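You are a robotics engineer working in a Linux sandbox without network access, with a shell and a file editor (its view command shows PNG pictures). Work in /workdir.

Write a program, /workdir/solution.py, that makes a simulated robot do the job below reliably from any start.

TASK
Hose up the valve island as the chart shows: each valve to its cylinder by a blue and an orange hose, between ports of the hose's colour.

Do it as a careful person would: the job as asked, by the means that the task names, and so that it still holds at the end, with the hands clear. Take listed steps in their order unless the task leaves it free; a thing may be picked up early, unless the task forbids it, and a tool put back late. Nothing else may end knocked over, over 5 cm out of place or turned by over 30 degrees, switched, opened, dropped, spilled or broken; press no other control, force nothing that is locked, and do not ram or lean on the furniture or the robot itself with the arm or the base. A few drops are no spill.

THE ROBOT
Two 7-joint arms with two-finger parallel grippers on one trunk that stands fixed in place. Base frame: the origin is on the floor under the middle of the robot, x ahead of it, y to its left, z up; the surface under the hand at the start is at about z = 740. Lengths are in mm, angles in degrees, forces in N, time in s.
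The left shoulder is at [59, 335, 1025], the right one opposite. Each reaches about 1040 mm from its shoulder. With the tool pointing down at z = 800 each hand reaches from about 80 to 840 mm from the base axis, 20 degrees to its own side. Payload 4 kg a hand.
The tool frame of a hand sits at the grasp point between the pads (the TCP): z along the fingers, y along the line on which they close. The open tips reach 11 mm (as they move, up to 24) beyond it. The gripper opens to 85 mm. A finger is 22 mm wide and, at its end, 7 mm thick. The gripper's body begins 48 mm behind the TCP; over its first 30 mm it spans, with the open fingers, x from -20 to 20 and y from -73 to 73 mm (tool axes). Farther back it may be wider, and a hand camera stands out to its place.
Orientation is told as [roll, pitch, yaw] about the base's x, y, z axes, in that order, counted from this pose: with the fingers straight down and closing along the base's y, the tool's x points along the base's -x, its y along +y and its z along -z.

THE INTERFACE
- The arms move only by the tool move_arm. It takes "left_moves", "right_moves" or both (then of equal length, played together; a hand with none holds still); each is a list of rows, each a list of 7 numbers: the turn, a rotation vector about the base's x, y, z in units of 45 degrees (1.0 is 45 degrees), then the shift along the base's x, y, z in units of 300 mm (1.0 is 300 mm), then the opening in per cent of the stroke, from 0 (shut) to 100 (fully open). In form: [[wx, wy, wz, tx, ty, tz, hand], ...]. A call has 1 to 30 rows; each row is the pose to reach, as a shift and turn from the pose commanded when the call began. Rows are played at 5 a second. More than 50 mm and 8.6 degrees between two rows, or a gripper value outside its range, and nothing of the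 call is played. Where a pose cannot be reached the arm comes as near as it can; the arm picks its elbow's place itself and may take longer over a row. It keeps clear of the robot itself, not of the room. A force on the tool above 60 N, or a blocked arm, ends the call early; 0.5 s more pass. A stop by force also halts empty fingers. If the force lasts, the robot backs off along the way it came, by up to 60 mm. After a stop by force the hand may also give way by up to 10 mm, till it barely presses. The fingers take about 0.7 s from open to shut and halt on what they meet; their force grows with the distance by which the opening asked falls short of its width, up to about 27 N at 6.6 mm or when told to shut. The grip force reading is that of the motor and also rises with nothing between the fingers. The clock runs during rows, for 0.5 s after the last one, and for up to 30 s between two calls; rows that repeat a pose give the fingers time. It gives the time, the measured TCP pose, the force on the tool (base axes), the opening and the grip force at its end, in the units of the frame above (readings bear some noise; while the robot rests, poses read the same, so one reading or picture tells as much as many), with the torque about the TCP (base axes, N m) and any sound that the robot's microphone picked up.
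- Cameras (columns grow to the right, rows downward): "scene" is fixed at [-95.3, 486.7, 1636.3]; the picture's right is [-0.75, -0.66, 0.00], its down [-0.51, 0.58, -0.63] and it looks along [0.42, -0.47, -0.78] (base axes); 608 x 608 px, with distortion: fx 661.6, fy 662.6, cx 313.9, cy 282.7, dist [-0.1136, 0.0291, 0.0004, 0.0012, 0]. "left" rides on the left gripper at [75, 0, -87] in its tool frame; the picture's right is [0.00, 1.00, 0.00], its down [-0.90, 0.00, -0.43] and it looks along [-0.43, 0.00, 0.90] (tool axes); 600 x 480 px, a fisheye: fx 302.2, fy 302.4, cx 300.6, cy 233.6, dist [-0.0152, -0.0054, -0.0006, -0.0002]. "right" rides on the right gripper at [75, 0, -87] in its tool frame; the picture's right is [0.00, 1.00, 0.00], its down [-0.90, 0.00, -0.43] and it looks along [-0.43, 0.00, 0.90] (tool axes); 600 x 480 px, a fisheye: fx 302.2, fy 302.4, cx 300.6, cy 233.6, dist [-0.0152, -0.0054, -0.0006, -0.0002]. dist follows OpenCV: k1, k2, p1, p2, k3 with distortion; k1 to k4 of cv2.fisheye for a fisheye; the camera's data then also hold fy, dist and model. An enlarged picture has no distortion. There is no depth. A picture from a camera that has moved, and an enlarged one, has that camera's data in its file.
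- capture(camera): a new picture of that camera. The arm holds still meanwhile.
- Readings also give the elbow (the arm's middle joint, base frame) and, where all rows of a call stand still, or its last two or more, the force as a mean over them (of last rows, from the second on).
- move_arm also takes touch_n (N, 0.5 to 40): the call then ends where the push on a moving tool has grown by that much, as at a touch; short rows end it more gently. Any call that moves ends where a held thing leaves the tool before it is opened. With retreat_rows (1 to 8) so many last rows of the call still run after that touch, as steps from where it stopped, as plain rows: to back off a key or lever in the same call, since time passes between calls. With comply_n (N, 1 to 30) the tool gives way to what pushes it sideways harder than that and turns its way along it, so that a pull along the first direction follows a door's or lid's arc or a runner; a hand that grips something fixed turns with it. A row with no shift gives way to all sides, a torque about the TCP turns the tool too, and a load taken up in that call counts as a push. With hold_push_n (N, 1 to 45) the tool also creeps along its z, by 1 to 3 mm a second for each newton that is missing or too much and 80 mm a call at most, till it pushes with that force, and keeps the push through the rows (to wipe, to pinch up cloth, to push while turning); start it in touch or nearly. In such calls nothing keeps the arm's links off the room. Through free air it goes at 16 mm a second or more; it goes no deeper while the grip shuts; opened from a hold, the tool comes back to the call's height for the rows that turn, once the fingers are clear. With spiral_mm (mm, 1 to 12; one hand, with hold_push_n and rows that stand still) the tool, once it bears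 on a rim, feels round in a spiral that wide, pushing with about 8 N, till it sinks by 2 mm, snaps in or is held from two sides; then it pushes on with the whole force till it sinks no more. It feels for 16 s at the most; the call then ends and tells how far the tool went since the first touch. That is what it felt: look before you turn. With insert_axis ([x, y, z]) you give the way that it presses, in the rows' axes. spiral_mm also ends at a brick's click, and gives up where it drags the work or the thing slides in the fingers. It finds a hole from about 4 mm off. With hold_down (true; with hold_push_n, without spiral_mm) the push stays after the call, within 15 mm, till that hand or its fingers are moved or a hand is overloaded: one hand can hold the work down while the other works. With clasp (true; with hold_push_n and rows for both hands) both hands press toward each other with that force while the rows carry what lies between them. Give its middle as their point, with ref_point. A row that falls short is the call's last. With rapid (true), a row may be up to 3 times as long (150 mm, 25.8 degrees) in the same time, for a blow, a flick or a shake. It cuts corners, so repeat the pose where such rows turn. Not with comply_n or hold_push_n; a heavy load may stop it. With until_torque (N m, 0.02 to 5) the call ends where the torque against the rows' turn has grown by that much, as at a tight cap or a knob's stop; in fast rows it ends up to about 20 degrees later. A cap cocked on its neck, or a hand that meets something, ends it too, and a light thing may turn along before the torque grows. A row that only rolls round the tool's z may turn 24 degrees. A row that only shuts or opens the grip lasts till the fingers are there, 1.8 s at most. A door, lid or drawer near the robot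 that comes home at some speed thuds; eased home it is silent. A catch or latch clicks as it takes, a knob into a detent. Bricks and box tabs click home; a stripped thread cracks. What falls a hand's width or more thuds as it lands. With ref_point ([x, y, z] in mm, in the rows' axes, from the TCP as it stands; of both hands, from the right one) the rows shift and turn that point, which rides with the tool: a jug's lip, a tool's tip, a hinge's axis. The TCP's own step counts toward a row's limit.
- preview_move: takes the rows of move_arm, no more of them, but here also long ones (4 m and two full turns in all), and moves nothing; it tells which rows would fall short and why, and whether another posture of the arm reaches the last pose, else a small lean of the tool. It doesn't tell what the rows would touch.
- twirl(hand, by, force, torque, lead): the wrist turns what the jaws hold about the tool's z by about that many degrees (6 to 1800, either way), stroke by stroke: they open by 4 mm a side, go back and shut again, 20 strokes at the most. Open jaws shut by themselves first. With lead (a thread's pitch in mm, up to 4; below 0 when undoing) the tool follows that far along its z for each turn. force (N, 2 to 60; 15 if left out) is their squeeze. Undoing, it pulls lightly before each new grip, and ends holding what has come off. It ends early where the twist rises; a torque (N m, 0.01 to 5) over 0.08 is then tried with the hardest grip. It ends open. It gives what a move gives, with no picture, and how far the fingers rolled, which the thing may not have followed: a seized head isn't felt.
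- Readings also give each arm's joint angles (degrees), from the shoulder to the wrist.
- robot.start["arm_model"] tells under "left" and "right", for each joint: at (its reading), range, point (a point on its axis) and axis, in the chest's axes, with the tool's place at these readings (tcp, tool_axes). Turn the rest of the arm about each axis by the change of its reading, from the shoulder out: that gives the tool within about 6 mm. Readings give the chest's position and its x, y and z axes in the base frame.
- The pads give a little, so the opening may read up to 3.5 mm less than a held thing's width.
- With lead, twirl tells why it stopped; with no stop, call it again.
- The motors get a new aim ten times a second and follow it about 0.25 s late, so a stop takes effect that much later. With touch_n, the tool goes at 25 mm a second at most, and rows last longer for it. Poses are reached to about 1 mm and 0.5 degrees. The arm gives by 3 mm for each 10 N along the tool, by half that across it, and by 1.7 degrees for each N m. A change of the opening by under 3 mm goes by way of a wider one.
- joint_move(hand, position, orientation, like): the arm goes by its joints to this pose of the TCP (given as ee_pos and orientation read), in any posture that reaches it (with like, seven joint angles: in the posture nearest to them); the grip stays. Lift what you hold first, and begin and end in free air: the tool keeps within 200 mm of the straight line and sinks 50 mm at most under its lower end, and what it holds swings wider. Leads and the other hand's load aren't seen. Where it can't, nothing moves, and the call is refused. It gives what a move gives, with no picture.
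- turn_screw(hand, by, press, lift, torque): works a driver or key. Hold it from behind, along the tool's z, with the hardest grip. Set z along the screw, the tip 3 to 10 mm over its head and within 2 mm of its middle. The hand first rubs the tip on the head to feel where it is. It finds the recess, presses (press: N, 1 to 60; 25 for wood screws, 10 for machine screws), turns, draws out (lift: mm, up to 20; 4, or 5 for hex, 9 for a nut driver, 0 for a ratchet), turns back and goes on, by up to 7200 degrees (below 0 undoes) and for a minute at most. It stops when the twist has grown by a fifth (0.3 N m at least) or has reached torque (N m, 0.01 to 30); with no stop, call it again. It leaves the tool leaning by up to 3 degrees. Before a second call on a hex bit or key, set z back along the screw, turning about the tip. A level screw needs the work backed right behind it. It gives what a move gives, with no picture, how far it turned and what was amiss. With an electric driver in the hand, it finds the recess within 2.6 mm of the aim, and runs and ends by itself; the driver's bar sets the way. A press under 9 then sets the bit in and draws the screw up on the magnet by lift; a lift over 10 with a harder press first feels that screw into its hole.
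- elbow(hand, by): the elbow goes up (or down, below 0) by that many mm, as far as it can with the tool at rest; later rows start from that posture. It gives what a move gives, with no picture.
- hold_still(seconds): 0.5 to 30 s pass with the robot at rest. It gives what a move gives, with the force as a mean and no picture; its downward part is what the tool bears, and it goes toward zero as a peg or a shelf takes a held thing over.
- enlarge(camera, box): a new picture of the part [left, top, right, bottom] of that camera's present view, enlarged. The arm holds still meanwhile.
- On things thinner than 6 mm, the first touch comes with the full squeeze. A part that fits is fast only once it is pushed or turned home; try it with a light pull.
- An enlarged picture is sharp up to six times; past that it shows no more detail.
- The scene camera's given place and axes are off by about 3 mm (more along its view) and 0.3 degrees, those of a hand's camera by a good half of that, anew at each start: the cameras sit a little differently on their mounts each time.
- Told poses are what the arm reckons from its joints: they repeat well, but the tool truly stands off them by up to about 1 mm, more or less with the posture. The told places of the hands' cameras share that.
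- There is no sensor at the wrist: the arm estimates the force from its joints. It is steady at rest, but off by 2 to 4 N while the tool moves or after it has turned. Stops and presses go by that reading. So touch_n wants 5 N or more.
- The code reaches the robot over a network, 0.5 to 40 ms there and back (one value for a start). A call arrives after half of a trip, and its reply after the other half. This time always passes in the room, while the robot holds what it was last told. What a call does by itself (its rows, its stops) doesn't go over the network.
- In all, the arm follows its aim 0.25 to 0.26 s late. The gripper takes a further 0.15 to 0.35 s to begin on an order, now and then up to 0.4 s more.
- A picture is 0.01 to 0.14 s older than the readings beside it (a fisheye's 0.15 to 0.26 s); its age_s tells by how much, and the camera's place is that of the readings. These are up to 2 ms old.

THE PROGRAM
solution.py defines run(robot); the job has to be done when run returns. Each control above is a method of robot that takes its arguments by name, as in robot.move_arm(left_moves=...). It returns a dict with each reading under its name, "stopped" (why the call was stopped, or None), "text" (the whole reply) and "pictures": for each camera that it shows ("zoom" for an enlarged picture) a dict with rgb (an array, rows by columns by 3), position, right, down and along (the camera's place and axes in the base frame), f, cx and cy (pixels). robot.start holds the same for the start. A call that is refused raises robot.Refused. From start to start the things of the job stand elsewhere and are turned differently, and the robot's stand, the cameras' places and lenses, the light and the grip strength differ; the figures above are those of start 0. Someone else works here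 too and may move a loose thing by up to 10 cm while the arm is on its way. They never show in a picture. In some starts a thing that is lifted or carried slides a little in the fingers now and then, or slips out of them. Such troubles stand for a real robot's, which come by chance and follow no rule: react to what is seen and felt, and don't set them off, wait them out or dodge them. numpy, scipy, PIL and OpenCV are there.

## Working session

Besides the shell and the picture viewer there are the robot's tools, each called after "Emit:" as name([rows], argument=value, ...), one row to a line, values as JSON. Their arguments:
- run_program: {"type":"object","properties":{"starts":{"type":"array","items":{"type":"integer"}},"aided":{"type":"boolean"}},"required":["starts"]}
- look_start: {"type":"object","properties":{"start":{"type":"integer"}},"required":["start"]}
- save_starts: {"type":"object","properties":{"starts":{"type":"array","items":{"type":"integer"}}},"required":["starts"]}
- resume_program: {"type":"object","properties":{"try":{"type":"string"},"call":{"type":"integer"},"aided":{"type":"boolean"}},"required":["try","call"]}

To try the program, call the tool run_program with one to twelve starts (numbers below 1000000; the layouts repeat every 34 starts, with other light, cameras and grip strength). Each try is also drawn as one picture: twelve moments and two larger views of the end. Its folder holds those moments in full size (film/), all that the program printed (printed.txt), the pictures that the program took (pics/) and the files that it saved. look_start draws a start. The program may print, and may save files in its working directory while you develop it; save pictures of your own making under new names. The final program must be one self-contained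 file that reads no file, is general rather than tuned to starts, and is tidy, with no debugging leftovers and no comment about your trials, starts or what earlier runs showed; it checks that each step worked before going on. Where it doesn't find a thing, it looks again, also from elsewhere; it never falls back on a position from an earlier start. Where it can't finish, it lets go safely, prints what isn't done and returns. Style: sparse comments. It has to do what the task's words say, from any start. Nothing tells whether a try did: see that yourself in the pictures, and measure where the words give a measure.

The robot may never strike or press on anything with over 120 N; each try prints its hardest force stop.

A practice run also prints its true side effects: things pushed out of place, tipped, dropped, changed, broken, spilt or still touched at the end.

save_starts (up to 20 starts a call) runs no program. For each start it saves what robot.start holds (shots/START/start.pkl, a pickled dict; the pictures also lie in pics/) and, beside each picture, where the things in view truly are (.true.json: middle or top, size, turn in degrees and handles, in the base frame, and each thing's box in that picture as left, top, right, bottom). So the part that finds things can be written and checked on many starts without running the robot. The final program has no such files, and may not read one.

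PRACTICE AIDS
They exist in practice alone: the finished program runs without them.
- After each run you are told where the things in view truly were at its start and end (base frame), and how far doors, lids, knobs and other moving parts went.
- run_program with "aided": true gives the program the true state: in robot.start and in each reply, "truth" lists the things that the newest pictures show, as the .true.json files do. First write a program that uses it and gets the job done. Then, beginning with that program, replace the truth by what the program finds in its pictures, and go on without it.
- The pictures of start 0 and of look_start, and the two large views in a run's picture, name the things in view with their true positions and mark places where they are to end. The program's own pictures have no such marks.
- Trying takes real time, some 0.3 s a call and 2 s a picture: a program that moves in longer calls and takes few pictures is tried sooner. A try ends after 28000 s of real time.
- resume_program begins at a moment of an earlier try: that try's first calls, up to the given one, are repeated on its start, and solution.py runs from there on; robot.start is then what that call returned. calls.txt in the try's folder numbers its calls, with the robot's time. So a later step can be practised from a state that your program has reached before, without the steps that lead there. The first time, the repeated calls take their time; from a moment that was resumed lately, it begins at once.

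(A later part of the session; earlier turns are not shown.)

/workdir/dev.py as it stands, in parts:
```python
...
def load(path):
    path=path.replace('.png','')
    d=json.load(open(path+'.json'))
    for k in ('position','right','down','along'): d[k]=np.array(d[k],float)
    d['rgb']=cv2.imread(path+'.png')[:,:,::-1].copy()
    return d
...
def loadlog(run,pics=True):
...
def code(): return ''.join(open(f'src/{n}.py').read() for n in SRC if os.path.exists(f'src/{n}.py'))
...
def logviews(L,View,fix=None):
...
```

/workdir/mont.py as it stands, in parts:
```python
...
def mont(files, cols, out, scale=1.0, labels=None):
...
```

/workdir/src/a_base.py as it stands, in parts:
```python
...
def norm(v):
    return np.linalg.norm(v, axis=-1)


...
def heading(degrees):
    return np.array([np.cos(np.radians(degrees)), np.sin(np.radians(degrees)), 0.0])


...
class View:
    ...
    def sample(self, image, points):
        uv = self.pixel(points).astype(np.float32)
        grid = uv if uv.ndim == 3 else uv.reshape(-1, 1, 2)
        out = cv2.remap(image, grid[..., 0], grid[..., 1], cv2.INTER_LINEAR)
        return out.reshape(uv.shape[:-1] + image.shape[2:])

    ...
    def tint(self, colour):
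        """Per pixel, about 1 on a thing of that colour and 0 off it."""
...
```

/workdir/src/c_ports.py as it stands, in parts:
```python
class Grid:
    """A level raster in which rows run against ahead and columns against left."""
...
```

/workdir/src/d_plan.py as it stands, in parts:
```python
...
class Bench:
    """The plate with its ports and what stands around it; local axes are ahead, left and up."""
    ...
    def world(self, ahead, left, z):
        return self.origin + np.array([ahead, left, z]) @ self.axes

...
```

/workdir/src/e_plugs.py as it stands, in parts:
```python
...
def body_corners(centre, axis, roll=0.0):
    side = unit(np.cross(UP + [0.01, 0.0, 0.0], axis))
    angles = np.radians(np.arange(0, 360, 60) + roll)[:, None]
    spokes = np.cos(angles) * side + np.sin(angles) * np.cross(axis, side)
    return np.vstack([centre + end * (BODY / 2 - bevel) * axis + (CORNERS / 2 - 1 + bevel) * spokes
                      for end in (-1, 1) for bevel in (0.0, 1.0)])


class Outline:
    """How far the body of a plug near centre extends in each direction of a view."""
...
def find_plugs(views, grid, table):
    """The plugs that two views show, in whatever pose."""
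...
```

```bash
cd /workdir && cat src/d_plan.py src/e_plugs.py src/z_rec.py
```

```text
def box_distance(points, low, high):
    """Signed distance from the points to the nearest of the boxes."""
    out = np.maximum(low - points[..., None, :], points[..., None, :] - high)
    return (norm(np.maximum(out, 0)) + np.minimum(out.max(-1), 0)).min(-1)


def finger_reach(opening):
    return 24.0 - 13.0 * (max(opening - 10.0, 0.0) / 75.0) ** 2


def hand_balls(opening):
    """The hand as balls (x, y, z, radius) in the tool frame."""
    y, tip = opening / 2, finger_reach(opening)
    half = [(x, y + 3.5, tip - back, 3.5) for x in (-7.5, 0, 7.5) for back in (3.5, 11, 19)]
    half += [(x, y + 7, tip - back, 7) for x in (-5, 5) for back in (27, 37)]
    half += [(0, y + 13, tip - 52, 14), (0, 0.5 * y + 20, -52, 21), (0, 0.3 * y + 46, -68, 19), (55, 25, -165, 32)]
    middle = [(0, 0, -92, 42), (0, 0, -125, 42), (83, 0, -99, 25), (60, 0, -115, 25), (-52, 0, -115, 28)]
    middle += [(0, 0, z, 50) for z in (-170, -220, -270, -310)]
    return np.array(half + [(a, -b, c, r) for a, b, c, r in half] + middle, float)


class Bench:
    """The plate with its ports and what stands around it; local axes are ahead, left and up."""

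    def __init__(self, pairs):
        self.pairs = pairs
        flat = (pairs - pairs.mean(0))[..., :2].reshape(-1, 2)
        left = np.linalg.svd(flat)[2][0]
        self.left = np.append(left * np.sign(left[1]), 0.0)
        self.ahead = np.cross(self.left, UP)
        self.axes = np.array([self.ahead, self.left, UP])
        across = pairs[:, 0] @ self.left
        first = int(np.argmin(across[:-2] - across[2:]))
        self.valves = [first, first + 1, first + 2]
        self.cylinders = [i for i in range(len(pairs)) if i not in self.valves]
        self.origin = level(pairs[first + 1, 0])
        self.top = pairs[..., 2].mean()
        self.table = self.top - BLOCK_HEIGHT
        self.filled, self.arches = set(), []

    def local(self, points):
        return (np.asarray(points, float) - self.origin) @ self.axes.T

    def world(self, ahead, left, z):
        return self.origin + np.array([ahead, left, z]) @ self.axes

    def port(self, key):
        return self.pairs[key[0], ("orange", "blue").index(key[1])]

    def solid_distance(self, points):
        u = self.local(self.pairs[:, 0])[:, 1]
        boxes = [(-53, u.min() - 50, 0, 66, u.max() + 52, self.table + PLATE_HEIGHT)]
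        boxes += [(-36, left - 30, 0, 82, left + 30, self.top) for left in u]
        for ahead, left, _ in (self.local(self.port(key)) for key in self.filled):
            boxes.append((ahead - 8, left - 8, 0, ahead + 8, left + 8, self.top + BODY + COLLAR))
        boxes, p = np.array(boxes), self.local(points)
        ahead, left, height = p[..., 0], p[..., 1], p[..., 2] - self.table
        chart = np.maximum(np.maximum(0.89 * (80 - ahead) + 0.45 * height, height - 285), np.abs(left) - 450)
        return np.min([box_distance(p, boxes[:, :3], boxes[:, 3:]), height, chart, 800 - left, 440 - ahead], 0)

    def add_arch(self, first, second):
        a, b = (self.port(key) + (BODY + COLLAR) * UP for key in (first, second))
        t = np.linspace(0, np.pi, 30)[:, None]
        rise = np.sqrt(max(HOSE ** 2 - norm(b - a) ** 2, 0)) * 0.42
        self.arches.append(a + (b - a) * (1 - np.cos(t)) / 2 + rise * np.sin(t) * UP)

    def arch_distance(self, points):
        if not self.arches:
            return np.full(points.shape[:-1], 1e3)
        return cKDTree(np.vstack(self.arches)).query(points)[0]


class Planner:
    """Rates paths of a hand by how the arm would follow them, and takes the arm to where they begin."""

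    TRUNK = (np.array([[-85, -425, 820], [-70, -70, 0], [-20, -35, 0], [-90, -170, 1480]], float),
             np.array([[145, 425, 897], [90, 70, 897], [60, 35, 1500], [150, 170, 1800]], float))
    COMFORT = np.array([20.0, 15.0, 20.0, 9.0, 20.0, 15.0, 20.0])

    def __init__(self, rig):
        self.rig, self.bench = rig, None
        start = rig.robot.start
        self.arms = {h: Arm(start["arm_model"][h], start) for h in HANDS}
        self.seeds = np.random.default_rng(0).uniform(-1, 1, (120, 7)) * [120, 60, 120, 30, 170, 100, 170]
        self.seeds += [0, 25, 0, 95, 0, 0, 0]
        self.parked = {}

    def limbs(self, hand, q):
        """Points along the upper arm, the forearm and the hand."""
        tcp, _, points, _ = self.arms[hand].forward(q)
        t = np.array([0.25, 0.5, 0.75, 1.0])[:, None]
        ends = points[:, 1], points[:, 3], points[:, 5], tcp + 0.2 * (points[:, 5] - tcp)
        return np.concatenate([a[:, None] + (b - a)[:, None] * t for a, b in zip(ends, ends[1:])], 1)

    def strain(self, hand, q, other=None):
        """The cost of postures: joints near their ends and links near things."""
        arm, peer = self.arms[hand], HANDS[hand == "left"]
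        margin = np.minimum(q - arm.low, arm.high - q)
        limbs = self.limbs(hand, q)
        peer_limbs = self.limbs(peer, (self.rig.joints(peer) if other is None else other)[None])[0]
        posts = np.array([self.arms[h].points[1] - z * UP for h in HANDS for z in (0, 80)])
        own = np.concatenate([limbs[:, :4], np.broadcast_to(posts, (len(q), 4, 3))], 1)
        gaps = [box_distance(limbs[:, 1:], *self.TRUNK).min(1) - 55,
                norm(limbs[:, :, None] - peer_limbs).min((1, 2)) - 135,
                norm(limbs[:, 7:, None] - own[:, None]).min((1, 2)) - 115]
        if self.bench:
            gaps.append(self.bench.solid_distance(limbs[:, :9]).min(1) - 65)
        gap = np.min(gaps, 0)
        cost = (np.maximum(1 - margin / self.COMFORT, 0) ** 2).sum(1) * 10 + np.maximum(1 - gap / 50, 0) ** 2 * 10
        cost += np.maximum(1150 - limbs[:, 3, 2], 0) / 40
        return np.where((margin.min(1) < 1) | (gap < 0), np.inf, cost)

    def postures(self, hand, pose):
        """Different postures of the arm that reach the pose."""
        seeds = np.vstack([self.rig.joints(hand), self.seeds])
        q, short = self.arms[hand].approach(seeds, *pose, rounds=22)
        kept = []
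        for one in q[short < 1]:
            if all(np.abs(one - other).max() > 18 for other in kept):
                kept.append(one)
        return np.array(kept).reshape(-1, 7)

    @staticmethod
    def sampled(paths, step=35.0, swing=7.0):
        """Paths with equally many waypoints as arrays of finely spaced poses."""
        p = np.array([[pose[0] for pose in path] for path in paths])
        r = np.array([[pose[1] for pose in path] for path in paths])
        places, turns = [p[:, 0]], [r[:, 0]]
        for k in range(p.shape[1] - 1):
            shift = p[:, k + 1] - p[:, k]
            w = Rotation.from_matrix(r[:, k + 1] @ r[:, k].transpose(0, 2, 1)).as_rotvec(degrees=True)
            n = int(np.ceil(max(norm(shift).max() / step, norm(w).max() / swing, 1)))
            for t in np.arange(1, n + 1) / n:
                places.append(p[:, k] + t * shift)
                turns.append(Rotation.from_rotvec(t * w, degrees=True).as_matrix() @ r[:, k])
        return np.stack(places, 1), np.stack(turns, 1)

    def hand_cost(self, paths, opening):
        """Per path, the cost of the hand's nearness to solid things and to laid hoses."""
        if self.bench is None:
            return np.zeros(len(paths))
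        p, r = self.sampled(paths, 15.0)
        balls = hand_balls(opening)
        centres = p[:, :, None] + np.einsum("nkij,bj->nkbi", r, balls[:, :3])
        gap = np.array([(self.bench.solid_distance(c) - balls[:, 3]).min() for c in centres])
        brush = np.maximum(8 - (self.bench.arch_distance(centres) - balls[:, 3]).min((1, 2)), 0)
        return np.where(gap < 0, np.inf, brush ** 2 / 60)

    def follow(self, hand, paths, q, which, other=None):
        """Runs posture q[i] along paths[which[i]]; gives the costs and the last postures."""
        p, r = self.sampled(paths)
        q, worst = q.copy(), np.zeros(len(q))
        for k in range(p.shape[1]):
            live = np.flatnonzero(np.isfinite(worst))
            if not len(live):
                break
            new, short = self.arms[hand].approach(q[live], p[which[live], k], r[which[live], k])
            jump = np.maximum(np.abs(new - q[live]).max(1) - 15, 0) / 4
            cost = np.where(short > 6, np.inf, self.strain(hand, new, other) + jump)
            q[live], worst[live] = new, np.maximum(worst[live], cost)
        return worst, q

    def rank(self, hand, paths, opening, extra=0.0):
        """(cost, index of path, first posture) for paths that begin at one pose, best first."""
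        costs = self.hand_cost(paths, opening) + extra
        good = np.flatnonzero(np.isfinite(costs))
        starts = self.postures(hand, paths[0][0]) if len(good) else []
        if not len(starts):
            return []
        which, q = np.repeat(good, len(starts)), np.tile(starts, (len(good), 1))
        worst, _ = self.follow(hand, paths, q, which, self.parked.get(HANDS[hand == "left"]))
        total = worst + costs[which] + np.abs(q - self.rig.joints(hand)).max(1) / 200
        return [(total[i], which[i], q[i]) for i in np.argsort(total) if np.isfinite(total[i])]

    def direct(self, hand, paths):
        """Costs and last postures for following each path from where the arm is."""
        paths = [[self.rig.pose(hand)] + list(path) for path in paths]
        q = np.tile(self.rig.joints(hand), (len(paths), 1))
        worst, q = self.follow(hand, paths, q, np.arange(len(paths)))
        return worst + self.hand_cost(paths, self.rig.opening[hand]), q

    def swing_is_clear(self, hand, start, goal):
        q = start + np.linspace(0, 1, 25)[:, None] * (goal - start)
        tcp, tool, _, _ = self.arms[hand].forward(q)
        limbs = self.limbs(hand, q)
        if self.bench is None:
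            return True
        balls = hand_balls(self.rig.opening[hand])
        centres = tcp[:, None] + np.einsum("kij,bj->kbi", tool, balls[:, :3])
        gap = np.minimum(self.bench.solid_distance(centres), self.bench.arch_distance(centres)) - balls[:, 3]
        return gap[1:].min() > 10 and self.bench.solid_distance(limbs).min() > 62

    def swing(self, hand, q, pose=None):
        """Takes the arm to posture q by its joints."""
        if not self.swing_is_clear(hand, self.rig.joints(hand), q):
            return False
        p, r = pose or [x[0] for x in self.arms[hand].forward(q[None])[:2]]
        angles = Rotation.from_matrix(r @ DOWN_POSE).as_euler("xyz", degrees=True)
        try:
            self.rig.call("joint_move", hand=hand, position=p.tolist(), orientation=angles.tolist(), like=q.tolist())
        except self.rig.robot.Refused:
            return False
        return norm(self.rig.pose(hand)[0] - p) < 8

    def go(self, hand, pose, posture=None):
        """Takes an empty hand through free air to the pose, in that posture if one is given."""
        cost, q = self.direct(hand, [[pose]])
        if cost[0] < 6 and (posture is None or np.abs(q[0] - posture).max() < 8):
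            if self.rig.move(hand, [pose], step=48, swing=8.3) is None:
                return True
        if posture is None:
            q = self.postures(hand, pose)
            cost = self.strain(hand, q) + np.abs(q - self.rig.joints(hand)).max(1) / 60 if len(q) else []
            choices = [q[i] for i in np.argsort(cost)[:4] if np.isfinite(cost[i])]
        else:
            choices = [posture]
        if any(self.swing(hand, q, pose) for q in choices):
            return True
        if not choices or hand not in self.parked or not self.swing(hand, self.parked[hand]):
            return False
        return any(self.swing(hand, q, pose) for q in choices)

    def choose_parking(self):
        for hand in HANDS:
            pose = np.array([300.0, 410.0 * SIDE[hand], 1220.0]), attitude(180)
            q = self.postures(hand, pose)
            self.parked[hand] = q[np.argmin(np.abs(q[:, 2:5:2]).sum(1) + np.abs(q[:, 0]) + np.abs(q[:, 6]))]

    def park(self, hand):
        """Takes the hand up and to its own side, out of the other's way."""
        goal = self.parked[hand]
        if np.abs(self.rig.joints(hand) - goal).max() < 25 or self.swing(hand, goal):
            return True
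        p, r = (x[0] for x in self.arms[hand].forward(goal[None])[:2])
        here, tool = self.rig.pose(hand)
        upright = attitude(bearing(tool[:, 1]) - 90)
        ways = [[(np.array([*at[:2], max(here[2], z)]), turned)]
                for z in (1100, 1200) for at in (here, (here + p) / 2, p) for turned in (tool, upright)]
        costs, ends = self.direct(hand, ways)
        for i in np.argsort(costs):
            if np.isfinite(costs[i]) and self.swing_is_clear(hand, ends[i], goal):
                self.rig.move(hand, ways[i], step=48)
                break
        return self.swing(hand, goal) or self.go(hand, (p, r))

    def viewing_pose(self, hand, eye, target, yaw):
        """The pose from which the camera at eye has the target in the part that the fingers leave free."""
        picture = self.rig.robot.start["pictures"][hand]
        start = self.rig.start_pose[hand]
        mount = start[1].T @ (picture["position"] - start[0])
        sight = start[1].T @ unit(picture["along"] - 0.33 * np.array(picture["down"]))
        r = attitude(yaw)
        r = Rotation.align_vectors([unit(target - eye)], [r @ sight])[0].as_matrix() @ r
        return eye - r @ mount, r

    def view_from(self, hand, eyes, target, yaws=range(0, 360, 30)):
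        """Takes the hand's camera to the first of the eyes that it can reach, aimed at the target."""
        for eye in eyes:
            poses = [self.viewing_pose(hand, eye, target, yaw) for yaw in yaws]
            poses.sort(key=lambda pose: norm(between(pose[1], self.rig.pose(hand)[1])))
            cost = self.direct(hand, [[pose] for pose in poses])[0] + np.arange(len(poses)) * 0.5
            best = int(np.argmin(cost))
            order = [best] if cost[best] < 6 else range(len(poses))
            free = self.hand_cost([[pose] for pose in poses], self.rig.opening[hand]) == 0
            if any(free[i] and self.go(hand, poses[i]) for i in order):
                return True
        return False


class Plug:
    """A plug by the middle of its body and its axis, which points to the tip."""

    def __init__(self, colour, centre, axis, flat=True, outlines=(), misfit=0.0):
        self.colour, self.centre, self.axis = colour, centre, axis
        self.flat, self.outlines, self.misfit = flat, list(outlines), misfit

    @property
    def tail(self):
        return self.centre - (BODY / 2 + COLLAR) * self.axis


def disc(radius):
    n = int(radius)
    return (np.hypot(*np.mgrid[-n:n + 1, -n:n + 1]) <= radius).astype(np.uint8)


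def body_corners(centre, axis, roll=0.0):
    side = unit(np.cross(UP + [0.01, 0.0, 0.0], axis))
    angles = np.radians(np.arange(0, 360, 60) + roll)[:, None]
    spokes = np.cos(angles) * side + np.sin(angles) * np.cross(axis, side)
    return np.vstack([centre + end * (BODY / 2 - bevel) * axis + (CORNERS / 2 - 1 + bevel) * spokes
                      for end in (-1, 1) for bevel in (0.0, 1.0)])


class Outline:
    """How far the body of a plug near centre extends in each direction of a view."""

    WAYS = np.array([heading(a)[:2] for a in range(0, 360, 15)])
    SIZE, HALF = 0.25, 112

    def __init__(self, view, colour, centre):
        self.view, self.centre, self.sight = view, centre, unit(centre - view.origin)
        right = unit(np.cross(view.axes[1], self.sight))
        self.plane = np.array([right, np.cross(self.sight, right)])
        self.weight = min(250 / norm(centre - view.origin), 1.5)
        steps = np.arange(-self.HALF, self.HALF + 1) * self.SIZE
        points = centre + np.stack(np.meshgrid(steps, steps), -1) @ self.plane
        other = "blue" if colour == "orange" else "orange"
        mask, across = ((view.sample(view.tint(c), points) > 0.55).astype(np.uint8) for c in (colour, other))
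        across = cv2.dilate(across, disc(1.2 / self.SIZE))
        mask |= cv2.morphologyEx(mask, cv2.MORPH_CLOSE, disc(4.5 / self.SIZE)) & across
        core = cv2.morphologyEx(mask, cv2.MORPH_OPEN, disc(5.0 / self.SIZE))
        labels = cv2.connectedComponents(core)[1]
        near = labels[self.HALF - 24:self.HALF + 25, self.HALF - 24:self.HALF + 25]
        self.found = bool(near.any() and view.shows(centre, 20))
        if self.found:
            body = (labels == np.bincount(near[near > 0]).argmax()).astype(np.uint8)
            body = cv2.dilate(body, disc(1.3 / self.SIZE)) & mask
            spots = (np.argwhere(body)[:, ::-1] - self.HALF) * self.SIZE
            self.extent = (spots @ self.WAYS.T).max(0)
            self.middle = centre + spots.mean(0) @ self.plane

    def error(self, corners):
        rays = corners - self.view.origin
        spots = (rays * (norm(self.centre - self.view.origin) / (rays @ self.sight))[:, None]) @ self.plane.T
        return (spots @ self.WAYS.T).max(0) - self.extent


def direction(azimuth, elevation):
    return heading(azimuth) * np.cos(np.radians(elevation)) + UP * np.sin(np.radians(elevation))


def fit_plug(colour, outlines, centre, table, axis=None):
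    """The plug that has these outlines; it counts as lying flat if it nearly does."""

    def error(x):
        corners = body_corners(x[:3], direction(x[3], x[4]), x[5])
        return np.concatenate([o.error(corners) * o.weight for o in outlines] + [[x[4] / 60, x[5] / 60]])

    def lying(x):
        return np.array([x[0], x[1], table + FLATS / 2, x[2], 0, 0])

    def solve(function, x):
        return least_squares(function, x, loss="soft_l1", f_scale=0.3, max_nfev=25)

    if axis is None:
        tries = [[*centre, a, e, 0] for e in (0, 30, 60) for a in range(0, 360, 15 + e // 2)]
        tries = sorted(tries, key=lambda x: np.abs(error(np.array(x, float))).sum())[:3]
    else:
        tries = [[*centre, bearing(axis), np.degrees(np.arcsin(axis[2])), 0]]
    free = min((solve(error, np.array(x, float)) for x in tries), key=lambda fit: fit.cost)
    x = free.x
    flat = abs(x[2] - table - FLATS / 2) < 4
    if flat:
        down = solve(lambda y: error(lying(y)), x[[0, 1, 3]])
        flat = (abs(x[2] - table - FLATS / 2) < 1.6 and abs(x[4]) < 5) or down.cost < 1.3 * free.cost
        x = lying(down.x) if flat else x
    misfit = np.mean([np.abs(o.error(body_corners(x[:3], direction(x[3], x[4]), x[5]))) for o in outlines])
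    plug = Plug(colour, x[:3], direction(x[3], x[4]), flat, outlines, misfit)
    if axis is None:
        plug.axis = plug.axis * tip_side(plug)
    return plug


def tip_side(plug):
    """1 if the plug's axis points to its steel stem, -1 if to its hose."""
    if abs(plug.axis[2]) > 0.8:
        return -np.sign(plug.axis[2])
    along = BODY / 2 + np.linspace(COLLAR + 1.0, STEM - 1.0, 6)
    ends = plug.centre + np.array([1, -1])[:, None, None] * along[:, None] * plug.axis
    front, back = np.mean([o.view.sample(o.view.tint(plug.colour), ends).mean(1) for o in plug.outlines], 0)
    return 1 if back > front else -1


def blob_rays(view, colour, grid, z):
    """Lines of sight to coloured patches that are thicker than a hose."""
    mask = (view.sample(view.tint(colour), grid.points(z)) > 0.5).astype(np.uint8)
    depth = cv2.GaussianBlur(cv2.distanceTransform(mask, cv2.DIST_L2, 5), (0, 0), 1.5) * grid.size
    outlines = [Outline(view, colour, grid.point(*at, z)) for at in peaks(depth, 4.3, int(20 / grid.size))]
    middles = []
    for outline in outlines:
        if outline.found and all(norm(outline.middle - m) > 7 for m in middles):
            middles.append(outline.middle)
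    return [unit(m - view.origin) for m in middles]


def find_plugs(views, grid, table):
    """The plugs that two views show, in whatever pose."""
    plugs = []
    for colour in ("blue", "orange"):
        rays = [blob_rays(view, colour, grid, table + FLATS / 2) for view in views]
        matches = []
        for (i, a), (j, b) in itertools.product(*map(enumerate, rays)):
            s, t = np.linalg.lstsq(np.column_stack([a, -b]), views[1].origin - views[0].origin, rcond=None)[0]
            p, q = views[0].origin + s * a, views[1].origin + t * b
            if norm(p - q) < 5 and -8 < p[2] - table < 190:
                matches.append((abs(p[2] - table - FLATS / 2), i, j, (p + q) / 2))
        used = set()
        for _, i, j, centre in sorted(matches, key=lambda m: m[0]):
            if (0, i) in used or (1, j) in used:
                continue
            outlines = [Outline(view, colour, centre) for view in views]
            if all(o.found for o in outlines):
                plug = fit_plug(colour, outlines, centre, table)
                if plug.misfit < 1.5:
                    plugs.append(plug)
                    used |= {(0, i), (1, j)}
    return plugs


def table_tint(views, colour, points):
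    """The tint of what lies at these points in all views that show them."""
    tints = np.array([np.where(v.shows(points), v.sample(v.tint(colour), points), np.inf) for v in views]).min(0)
    return np.where(np.isfinite(tints), tints, -1.0)


def trace_hose(first, second, tint_at):
    """The smoothest coloured line on the table between two plugs, and the share of it that is coloured."""
    chord = level(second.tail - first.tail)
    side, steps, reach = unit(np.cross(UP, chord)), int(norm(chord) / 4), 80
    slopes = np.arange(-5, 6)
    points = first.tail + np.linspace(0, 1, steps + 1)[:, None, None] * chord
    points = points + np.arange(-reach, reach + 1)[:, None] * side
    tint = np.minimum(tint_at(points) / 0.7, 1)
    bend = 0.12 * (slopes[:, None] - slopes) ** 2.0
    cost = np.abs(np.arange(-reach, reach + 1.0))[:, None] + 0.1 * np.abs(slopes + 4 * (first.axis @ side))
    choices = []
    for row in tint[1:]:
        options = cost[:, None, :] + bend
        choices.append(options.argmin(2))
        best = options.min(2)
        cost = np.stack([np.roll(best[:, k], s) for k, s in enumerate(slopes)], 1) + 1 - row[:, None]
    at, k = reach, int(np.argmin(cost[reach] + 0.1 * np.abs(slopes - 4 * (second.axis @ side))))
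    total, line = cost[at, k], [at]
    for choice in choices[::-1]:
        at = (at - slopes[k]) % (2 * reach + 1)
        k = choice[at, k]
        line.append(at)
    index = np.arange(steps + 1), np.array(line[::-1])
    return points[index], tint[index].mean(), total / steps

import json as _js
class _Rec:
    def __init__(s, robot):
        s._r = robot; s.Refused = robot.Refused; s.start = robot.start; s.log = [("start", {}, s._pack(robot.start))]; s.t = 0
    def _pack(s, d):
        d = dict(d)
        d['pictures'] = {c: {k: v for k, v in p.items() if k != 'rgb'} for c, p in d.get('pictures', {}).items()}
        if 'time_s' in d: d['text'] = '\n'.join(l for l in d['text'].split('\n') if not l.startswith(('left_', 'right_', 'chest', 'time_s')))
        return d
    def __getattr__(s, name):
        def f(**kw):
            try: r = getattr(s._r, name)(**kw)
            except s.Refused as e:
                s.log.append((name, kw, str(e))); print('   REFUSED', name, str(e)[:200]); raise
            s.log.append((name, {k: (len(v) if k.endswith('moves') else v) for k, v in kw.items()}, s._pack(r))); s.t = r.get('time_s', s.t); _state[0] = len(s.log) - 1; _state[1] = s.t
            return r
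        return f
_state = [0, 0]
def dbg(*a):
    np.set_printoptions(precision=1, suppress=True, linewidth=220)
    print('[%d %.0fs]' % tuple(_state), *[round(float(x), 2) if isinstance(x, (float, np.floating)) else x for x in a])
_run = run
def run(robot):
    r = _Rec(robot)
    try: _run(r)
    finally:
        if not hasattr(type(robot), 'replay'): _js.dump(r.log, open('log.json', 'w'), default=lambda o: o.tolist())
```

```bash
cd /workdir && cat ex4.py dev.py t7.py t6.py mont.py
```

```text
def run(robot):
    import time
    rig=Rig(robot); plan=Planner(rig)
    pairs=find_port_pairs([View(robot.start['pictures'][h]) for h in HANDS],788)
    b=plan.bench=Bench(pairs); plan.choose_parking(); dbg(plan.parked)
    for h in HANDS: dbg(h,plan.park(h),rig.joints(h))
    for h in HANDS:
        s=SIDE[h]
        for (ta,tl),(ea,el,ez),yaw in [((20,90*s),(-30,100*s,230),180),((20,60*s),(-110,140*s,200),90*s),((20,0),(-60,150*s,210),240*s),((20,40*s),(-130,20*s,210),30*s)]:
            t0=time.process_time()
            tl-=25; el-=25
            ok=plan.view_from(h,[b.world(ea-k*40,el+k*50*s,b.top+ez+k*15) for k in range(4)],b.world(ta,tl,b.top),[yaw,yaw+30,yaw-30])
            dbg(h,ok,rig.pose(h)[0],rig.joints(h),time.process_time()-t0)
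            if ok: rig.look(h)
        for u in (420*s,140*s):
            for du in (70*s,-70*s):
                t0=time.process_time()
                tg=b.world(-110,u,b.table)
                ok=plan.view_from(h,[b.world(-110-k*50,u+du,b.table+400) for k in range(3)],tg)
                dbg(h,ok,rig.pose(h)[0],rig.joints(h),time.process_time()-t0)
                if ok: rig.look(h,tg,195)
        if h=='right':
            tg=b.world(220,0,b.table+130)
            ok=plan.view_from(h,[b.world(-60-k*50,-60,b.table+420) for k in range(3)],tg,[180,150,210]); rig.look(h)
            dbg(h,ok,rig.pose(h)[0],rig.joints(h))
        dbg(h,plan.park(h),rig.joints(h))
import numpy as np, cv2, json, glob, os, pickle
def load(path):
    path=path.replace('.png','')
    d=json.load(open(path+'.json'))
    for k in ('position','right','down','along'): d[k]=np.array(d[k],float)
    d['rgb']=cv2.imread(path+'.png')[:,:,::-1].copy()
    return d
def save(path,rgb): cv2.imwrite(path,rgb[:,:,::-1] if rgb.ndim==3 else rgb)
def loadlog(run,pics=True):
    d=sorted(glob.glob(f'runs/{run}'))[0]
    L=json.load(open(d+'/log.json'))
    files=sorted((f for f in glob.glob(d+'/pics/*.png') if not os.path.basename(f).startswith('000')),key=lambda f:int(os.path.basename(f).split('_')[0]))
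    k=0
    for i,(n,kw,r) in enumerate(L):
        if isinstance(r,dict):
            for c,p in r['pictures'].items():
                if i==0: f=d+f'/pics/000_{c}.png'
                else: f=files[k]; k+=1
                assert f.endswith(c+'.png'),(f,c)
                p['file']=f
                if pics: p['rgb']=cv2.imread(f)[:,:,::-1].copy()
    return L
SRC=['a_base','b_kin','c_ports','d_plan','e_plugs','f_chart','g_job']
def code(): return ''.join(open(f'src/{n}.py').read() for n in SRC if os.path.exists(f'src/{n}.py'))
def dbg(*a): print(*a)
def logviews(L,View,fix=None):
    from scipy.spatial.transform import Rotation
    now=dict(L[0][2]); out=[]
    for i,(n,kw,r) in enumerate(L):
        if i==0 or not isinstance(r,dict): continue
        now.update(r)
        if n in('capture','enlarge') and kw['camera']!='scene':
            h=kw['camera']; tool=(np.array(now[h+'_ee_pos']),Rotation.from_euler('xyz',now[h+'_orientation'],degrees=True).as_matrix()@np.diag([-1,1,-1.]))
            out.append((i,h,View(list(r['pictures'].values())[0],tool,fix and fix[h])))
    return out
from dev import *; import time
exec(code()); np.set_printoptions(precision=1,suppress=True,linewidth=200)
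ims=[]
for s in (11,20,12):
    P,fix=pickle.load(open(f'tmp/cal{s}.pkl','rb')); b=Bench(P)
    L=loadlog(f'007_start{s}'); V=[v for i,h,v in logviews(L,View,fix) if not v.fisheye]
    T={tuple(t['centre']):t for c in ('scene','left','right') for t in json.load(open(f'shots/{s}/pics/000_{c}.true.json'))['things'] if 'plug' in t['name']}
    C=np.array(list(T)); print('table',b.table)
    for k,u in enumerate((420,140,-420,-140)):
        g=Grid(b.world(-110,u,0),b.ahead,(-190,190),(-190,190),1.0); t=time.time()
        pl=find_plugs(V[2*k:2*k+2],g,b.table); t=time.time()-t
        for p in pl:
            c=p.centre+2.8*p.axis; j=np.argmin(norm(C-c))
            print(s,u,p.colour[0],c,p.flat,round(p.misfit,2),'az',round(bearing(p.axis)),'el',round(p.axis[2]*57),'err',c-C[j],round((bearing(p.axis)-T[tuple(C[j])]['yaw'])%180-90,1),round(t,1))
        if s==11: ims+=[V[2*k].rgb[...,::-1]]
from mont import mont; mont(ims,4,'tmp/a.png',0.7)
from dev import *; import time
exec(code()); np.set_printoptions(precision=2,suppress=True,linewidth=200)
for s in (11,20,12):
    L=loadlog(f'007_start{s}'); V=logviews(L,View)
    cal=[(h,v) for i,h,v in V if v.fisheye][:8]
    pairs=find_port_pairs([View(L[0][2]['pictures'][h]) for h in HANDS],788)
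    t=time.time(); P,fix,c=calibrate(cal,pairs); print(time.time()-t)
    print(P[:,0].T,P[:,1].T[:2],fix,sep='\n')
    for h in HANDS:
        v=[v for i,hh,v in V if hh==h][0]; print(h,v.tool[1].T@(v.origin-v.tool[0])+fix[h][:3])
    pickle.dump((P,fix),open(f'tmp/cal{s}.pkl','wb'))
import sys, cv2, numpy as np
def mont(files, cols, out, scale=1.0, labels=None):
    ims=[]
    for i,f in enumerate(files):
        im=cv2.imread(f) if isinstance(f,str) else f.copy()
        im=cv2.resize(im,None,fx=scale,fy=scale,interpolation=cv2.INTER_AREA if scale<1 else cv2.INTER_CUBIC)
        l=labels[i] if labels else (f if isinstance(f,str) else str(i))
        cv2.putText(im,str(l)[-36:],(4,16),0,0.5,(0,255,255),1)
        ims.append(im)
    h=max(i.shape[0] for i in ims); w=max(i.shape[1] for i in ims)
    rows=(len(ims)+cols-1)//cols
    M=np.zeros((rows*h,cols*w,3),np.uint8)
    for i,im in enumerate(ims): M[(i//cols)*h:(i//cols)*h+im.shape[0],(i%cols)*w:(i%cols)*w+im.shape[1]]=im
    cv2.imwrite(out,M)
if __name__=='__main__':
    mont(sys.argv[4:],int(sys.argv[2]),sys.argv[1],float(sys.argv[3]))
```

```bash
cd /workdir && python3 t7.py; nproc; free -g
```

```text
table 740.3106159733788
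11 420 b [547.6 208.1 750.4] False 0.76 az 78 el 45 err [-0.4 -0.9  3.4] -0.7 0.7
11 420 b [495.4 284.5 749.9] False 0.65 az -90 el 42 err [-0.6 -3.5  2.9] 13.7 0.7
11 420 b [484.2 206.9 753.1] False 0.66 az 77 el 45 err [ 1.2 -0.1  3.1] -18.3 0.7
11 140 b [ 522.4 -150.6  750.4] False 0.55 az 76 el 42 err [0.4 4.4 3.4] -4.4 1.1
11 140 b [ 482.2 -150.2  750.4] False 0.52 az 72 el 41 err [0.2 4.8 3.4] -11.2 1.1
11 140 b [475.6 -76.  750.3] False 0.65 az 75 el 45 err [0.6 5.  3.3] -19.3 1.1
11 140 o [ 420.5 -212.4  747.9] False 0.59 az 85 el 25 err [0.5 0.6 0.9] -13.8 1.1
11 140 o [ 573.4 -161.1  749.6] False 0.48 az 91 el 32 err [51.4 -6.1  2.6] 10.7 1.1
11 -420 o [ 481.3 -578.1  749. ] False 0.48 az -80 el -2 err [ 0.3 -1.1  2. ] -0.4 0.6
11 -420 o [ 582.9 -530.9  752. ] False 0.46 az -93 el 29 err [101.9  46.1   5. ] -12.9 0.6
11 -420 o [ 596.8 -683.6  753. ] False 0.44 az 111 el 34 err [-2.2  3.4  6. ] 2.0 0.6
11 -140 o [ 481.4 -337.5  750.2] False 0.38 az 107 el 11 err [ 0.4 -0.5  3.2] -1.9 0.7
11 -140 o [ 582.7 -524.9  753. ] False 0.45 az 91 el 32 err [101.7  52.1   6. ] -8.7 0.7
11 -140 o [ 422.8 -218.9  753.4] False 0.38 az -70 el 26 err [ 2.8 -5.9  6.4] 11.1 0.7
table 741.3412634255619
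20 420 b [325.2 479.8 748.4] False 0.52 az -82 el 39 err [ 1.2 -2.2  1.4] 4.5 0.6
20 420 b [398.9 380.2 747.8] False 0.66 az -109 el 44 err [ 0.9 -2.8  0.8] -6.0 0.6
20 420 b [444. 348. 747.] False 0.56 az 94 el 43 err [ 1. -0. -0.] 16.8 0.6
20 140 b [361.7 -12.3 747.2] False 0.51 az -98 el -41 err [1.7 0.7 0.2] 5.0 0.8
20 140 b [382.4 118.7 747.2] False 0.58 az -64 el -47 err [1.4 1.7 0.2] 5.1 0.8
20 140 b [317.6  27.7 751.4] False 0.55 az 74 el 41 err [2.6 4.7 4.4] -2.6 0.8
20 140 o [261.1 -60.4 750.4] False 0.36 az 78 el 28 err [ 2.1 -0.4  3.4] -9.9 0.8
20 -420 o [ 358.6 -493.7  750.3] False 0.47 az 88 el 40 err [62.6 20.3  3.3] 2.6 0.7
20 -420 o [ 299.  -510.4  749.6] False 0.43 az 77 el 35 err [3.  3.6 2.6] -8.2 0.7
20 -420 o [ 248.2 -428.8  747. ] False 0.41 az -80 el 27 err [3.2 0.2 0. ] 11.6 0.7
20 -140 b [362.5 -11.2 750.1] False 0.33 az -98 el 30 err [2.5 1.8 3.1] 4.7 0.9
20 -140 o [261.7 -64.2 750.7] False 0.41 az -80 el 31 err [ 2.7 -4.2  3.7] 12.3 0.9
20 -140 o [ 384.6 -133.   751.4] False 0.47 az -94 el 38 err [58.6 13.   4.4] 0.5 0.9
20 -140 o [ 328.3 -150.1  751.5] False 0.47 az -87 el 38 err [ 2.3 -4.1  4.5] 7.5 0.9
table 740.5011809666584
12 420 b [372.9 315.7 747.4] False 0.57 az -78 el 40 err [-1.1 -4.3  0.4] 13.7 0.7
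12 420 b [528.3 362.5 747.2] False 0.51 az -106 el 40 err [-0.7 -3.5  0.2] -9.6 0.7
12 420 b [382.2 404.8 747.1] False 0.44 az -79 el 37 err [-0.8 -3.2  0.1] 11.5 0.7
12 140 b [367.9  42.  749.2] False 0.64 az -83 el 39 err [-0.1  1.   2.2] 15.1 0.8
12 140 b [492.7   3.2 750.9] False 0.56 az 93 el 42 err [-0.3  4.2  3.9] 8.9 0.8
12 140 b [377.8 -43.4 751.3] False 0.48 az 79 el 38 err [-0.2  4.6  4.3] -11.5 0.8
12 140 o [ 356.5 -107.   749. ] False 0.41 az 94 el 28 err [-21.5 -59.    2. ] 3.2 0.8
12 -420 o [ 470.  -456.2  750.4] False 0.54 az -78 el 38 err [ 69.  100.8   3.4] 15.2 0.6
12 -420 o [ 353.7 -572.2  749.7] False 0.43 az 79 el 34 err [1.7 4.8 2.7] -15.2 0.6
12 -420 o [ 402.  -551.8  751. ] False 0.43 az 78 el 39 err [1.  5.2 4. ] -8.9 0.6
12 -140 o [ 328.4 -207.4  747.5] True 0.63 az 93 el 0 err [0.4 1.6 0.5] -0.6 0.6
12 -140 o [ 358.4 -109.7  752.7] False 0.48 az -65 el 34 err [-19.6 -61.7   5.7] 24.4 0.6
12 -140 o [ 422.5 -191.2  752.2] False 0.49 az -86 el 40 err [ 0.5 -2.2  5.2] 8.1 0.6
2
               total        used        free      shared  buff/cache   available
Mem:               3           0           3           0           0           3
Swap:              0           0           0
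```

View /workdir/tmp/a.png

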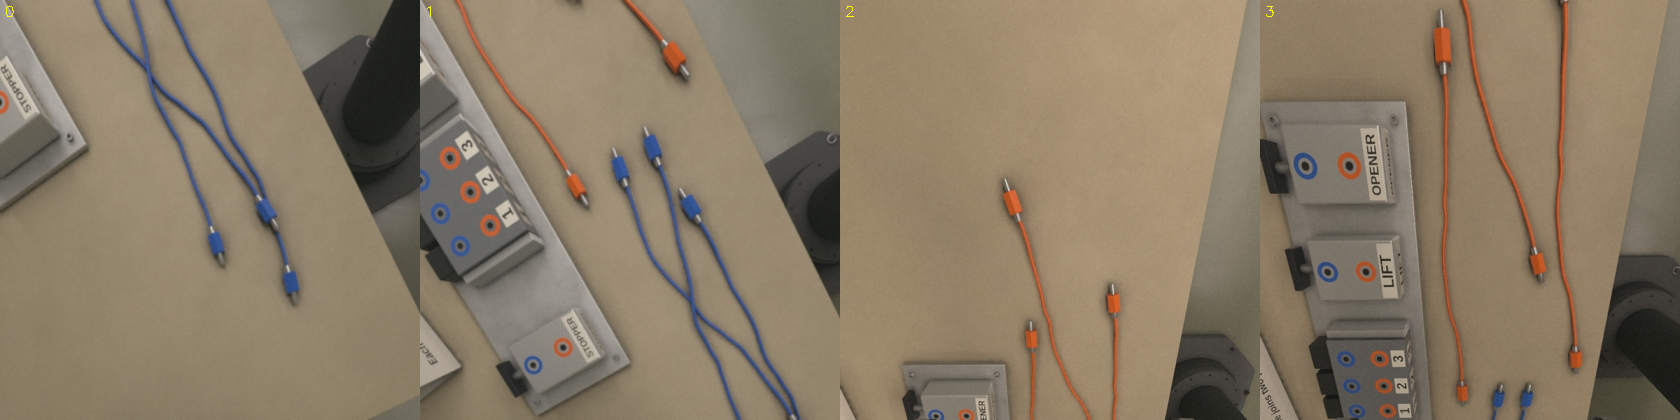

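```bash
cd /workdir && cat > t8.py <<'E'
from dev import *; import time
exec(code()); np.set_printoptions(precision=1,suppress=True,linewidth=200)
ims=[];rows=[]
for s in (11,20,12):
    P,fix=pickle.load(open(f'tmp/cal{s}.pkl','rb')); b=Bench(P)
    L=loadlog(f'007_start{s}'); V=[v for i,h,v in logviews(L,View,fix) if not v.fisheye]
    T={tuple(t['centre']):t for c in ('scene','left','right') for t in json.load(open(f'shots/{s}/pics/000_{c}.true.json'))['things'] if 'plug' in t['name']}
    C=np.array(list(T))
    for k,u in enumerate((420,140,-420,-140)):
        g=Grid(b.world(-110,u,0),b.ahead,(-190,190),(-190,190),1.0)
        pl=find_plugs(V[2*k:2*k+2],g,b.table)
        for p in pl[:2]:
            j=np.argmin(norm(C-p.centre))
            if norm(C[j]-p.centre)>10: continue
            ax=heading(T[tuple(C[j])]['yaw']+90)
            if (C[j]-p.centre)@ax<0: ax=-ax
            c=C[j]-2.8*ax
            for v in V[2*k:2*k+2]:
                o=Outline(v,p.colour,c)
                steps=np.arange(-112,113)*.25
                pts=c+np.stack(np.meshgrid(steps,steps),-1)@o.plane
                im=np.ascontiguousarray(v.sample(v.rgb,pts)[...,::-1]); t=v.sample(v.tint(p.colour),pts)
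                cs,_=cv2.findContours((t>0.55).astype(np.uint8),cv2.RETR_LIST,cv2.CHAIN_APPROX_NONE); cv2.drawContours(im,cs,-1,(0,255,0),1)
                for q in body_corners(c,ax):
                    r=q-v.origin; sp=(r*norm(c-v.origin)/(r@o.sight))@o.plane.T
                    cv2.circle(im,tuple(np.round(sp*4+112).astype(int)),1,(255,255,255),-1)
                ims.append(im)
from mont import mont; mont(ims[:28],7,'tmp/a.png',1.1)
E
python3 t8.py
```

```text
(no output)
```

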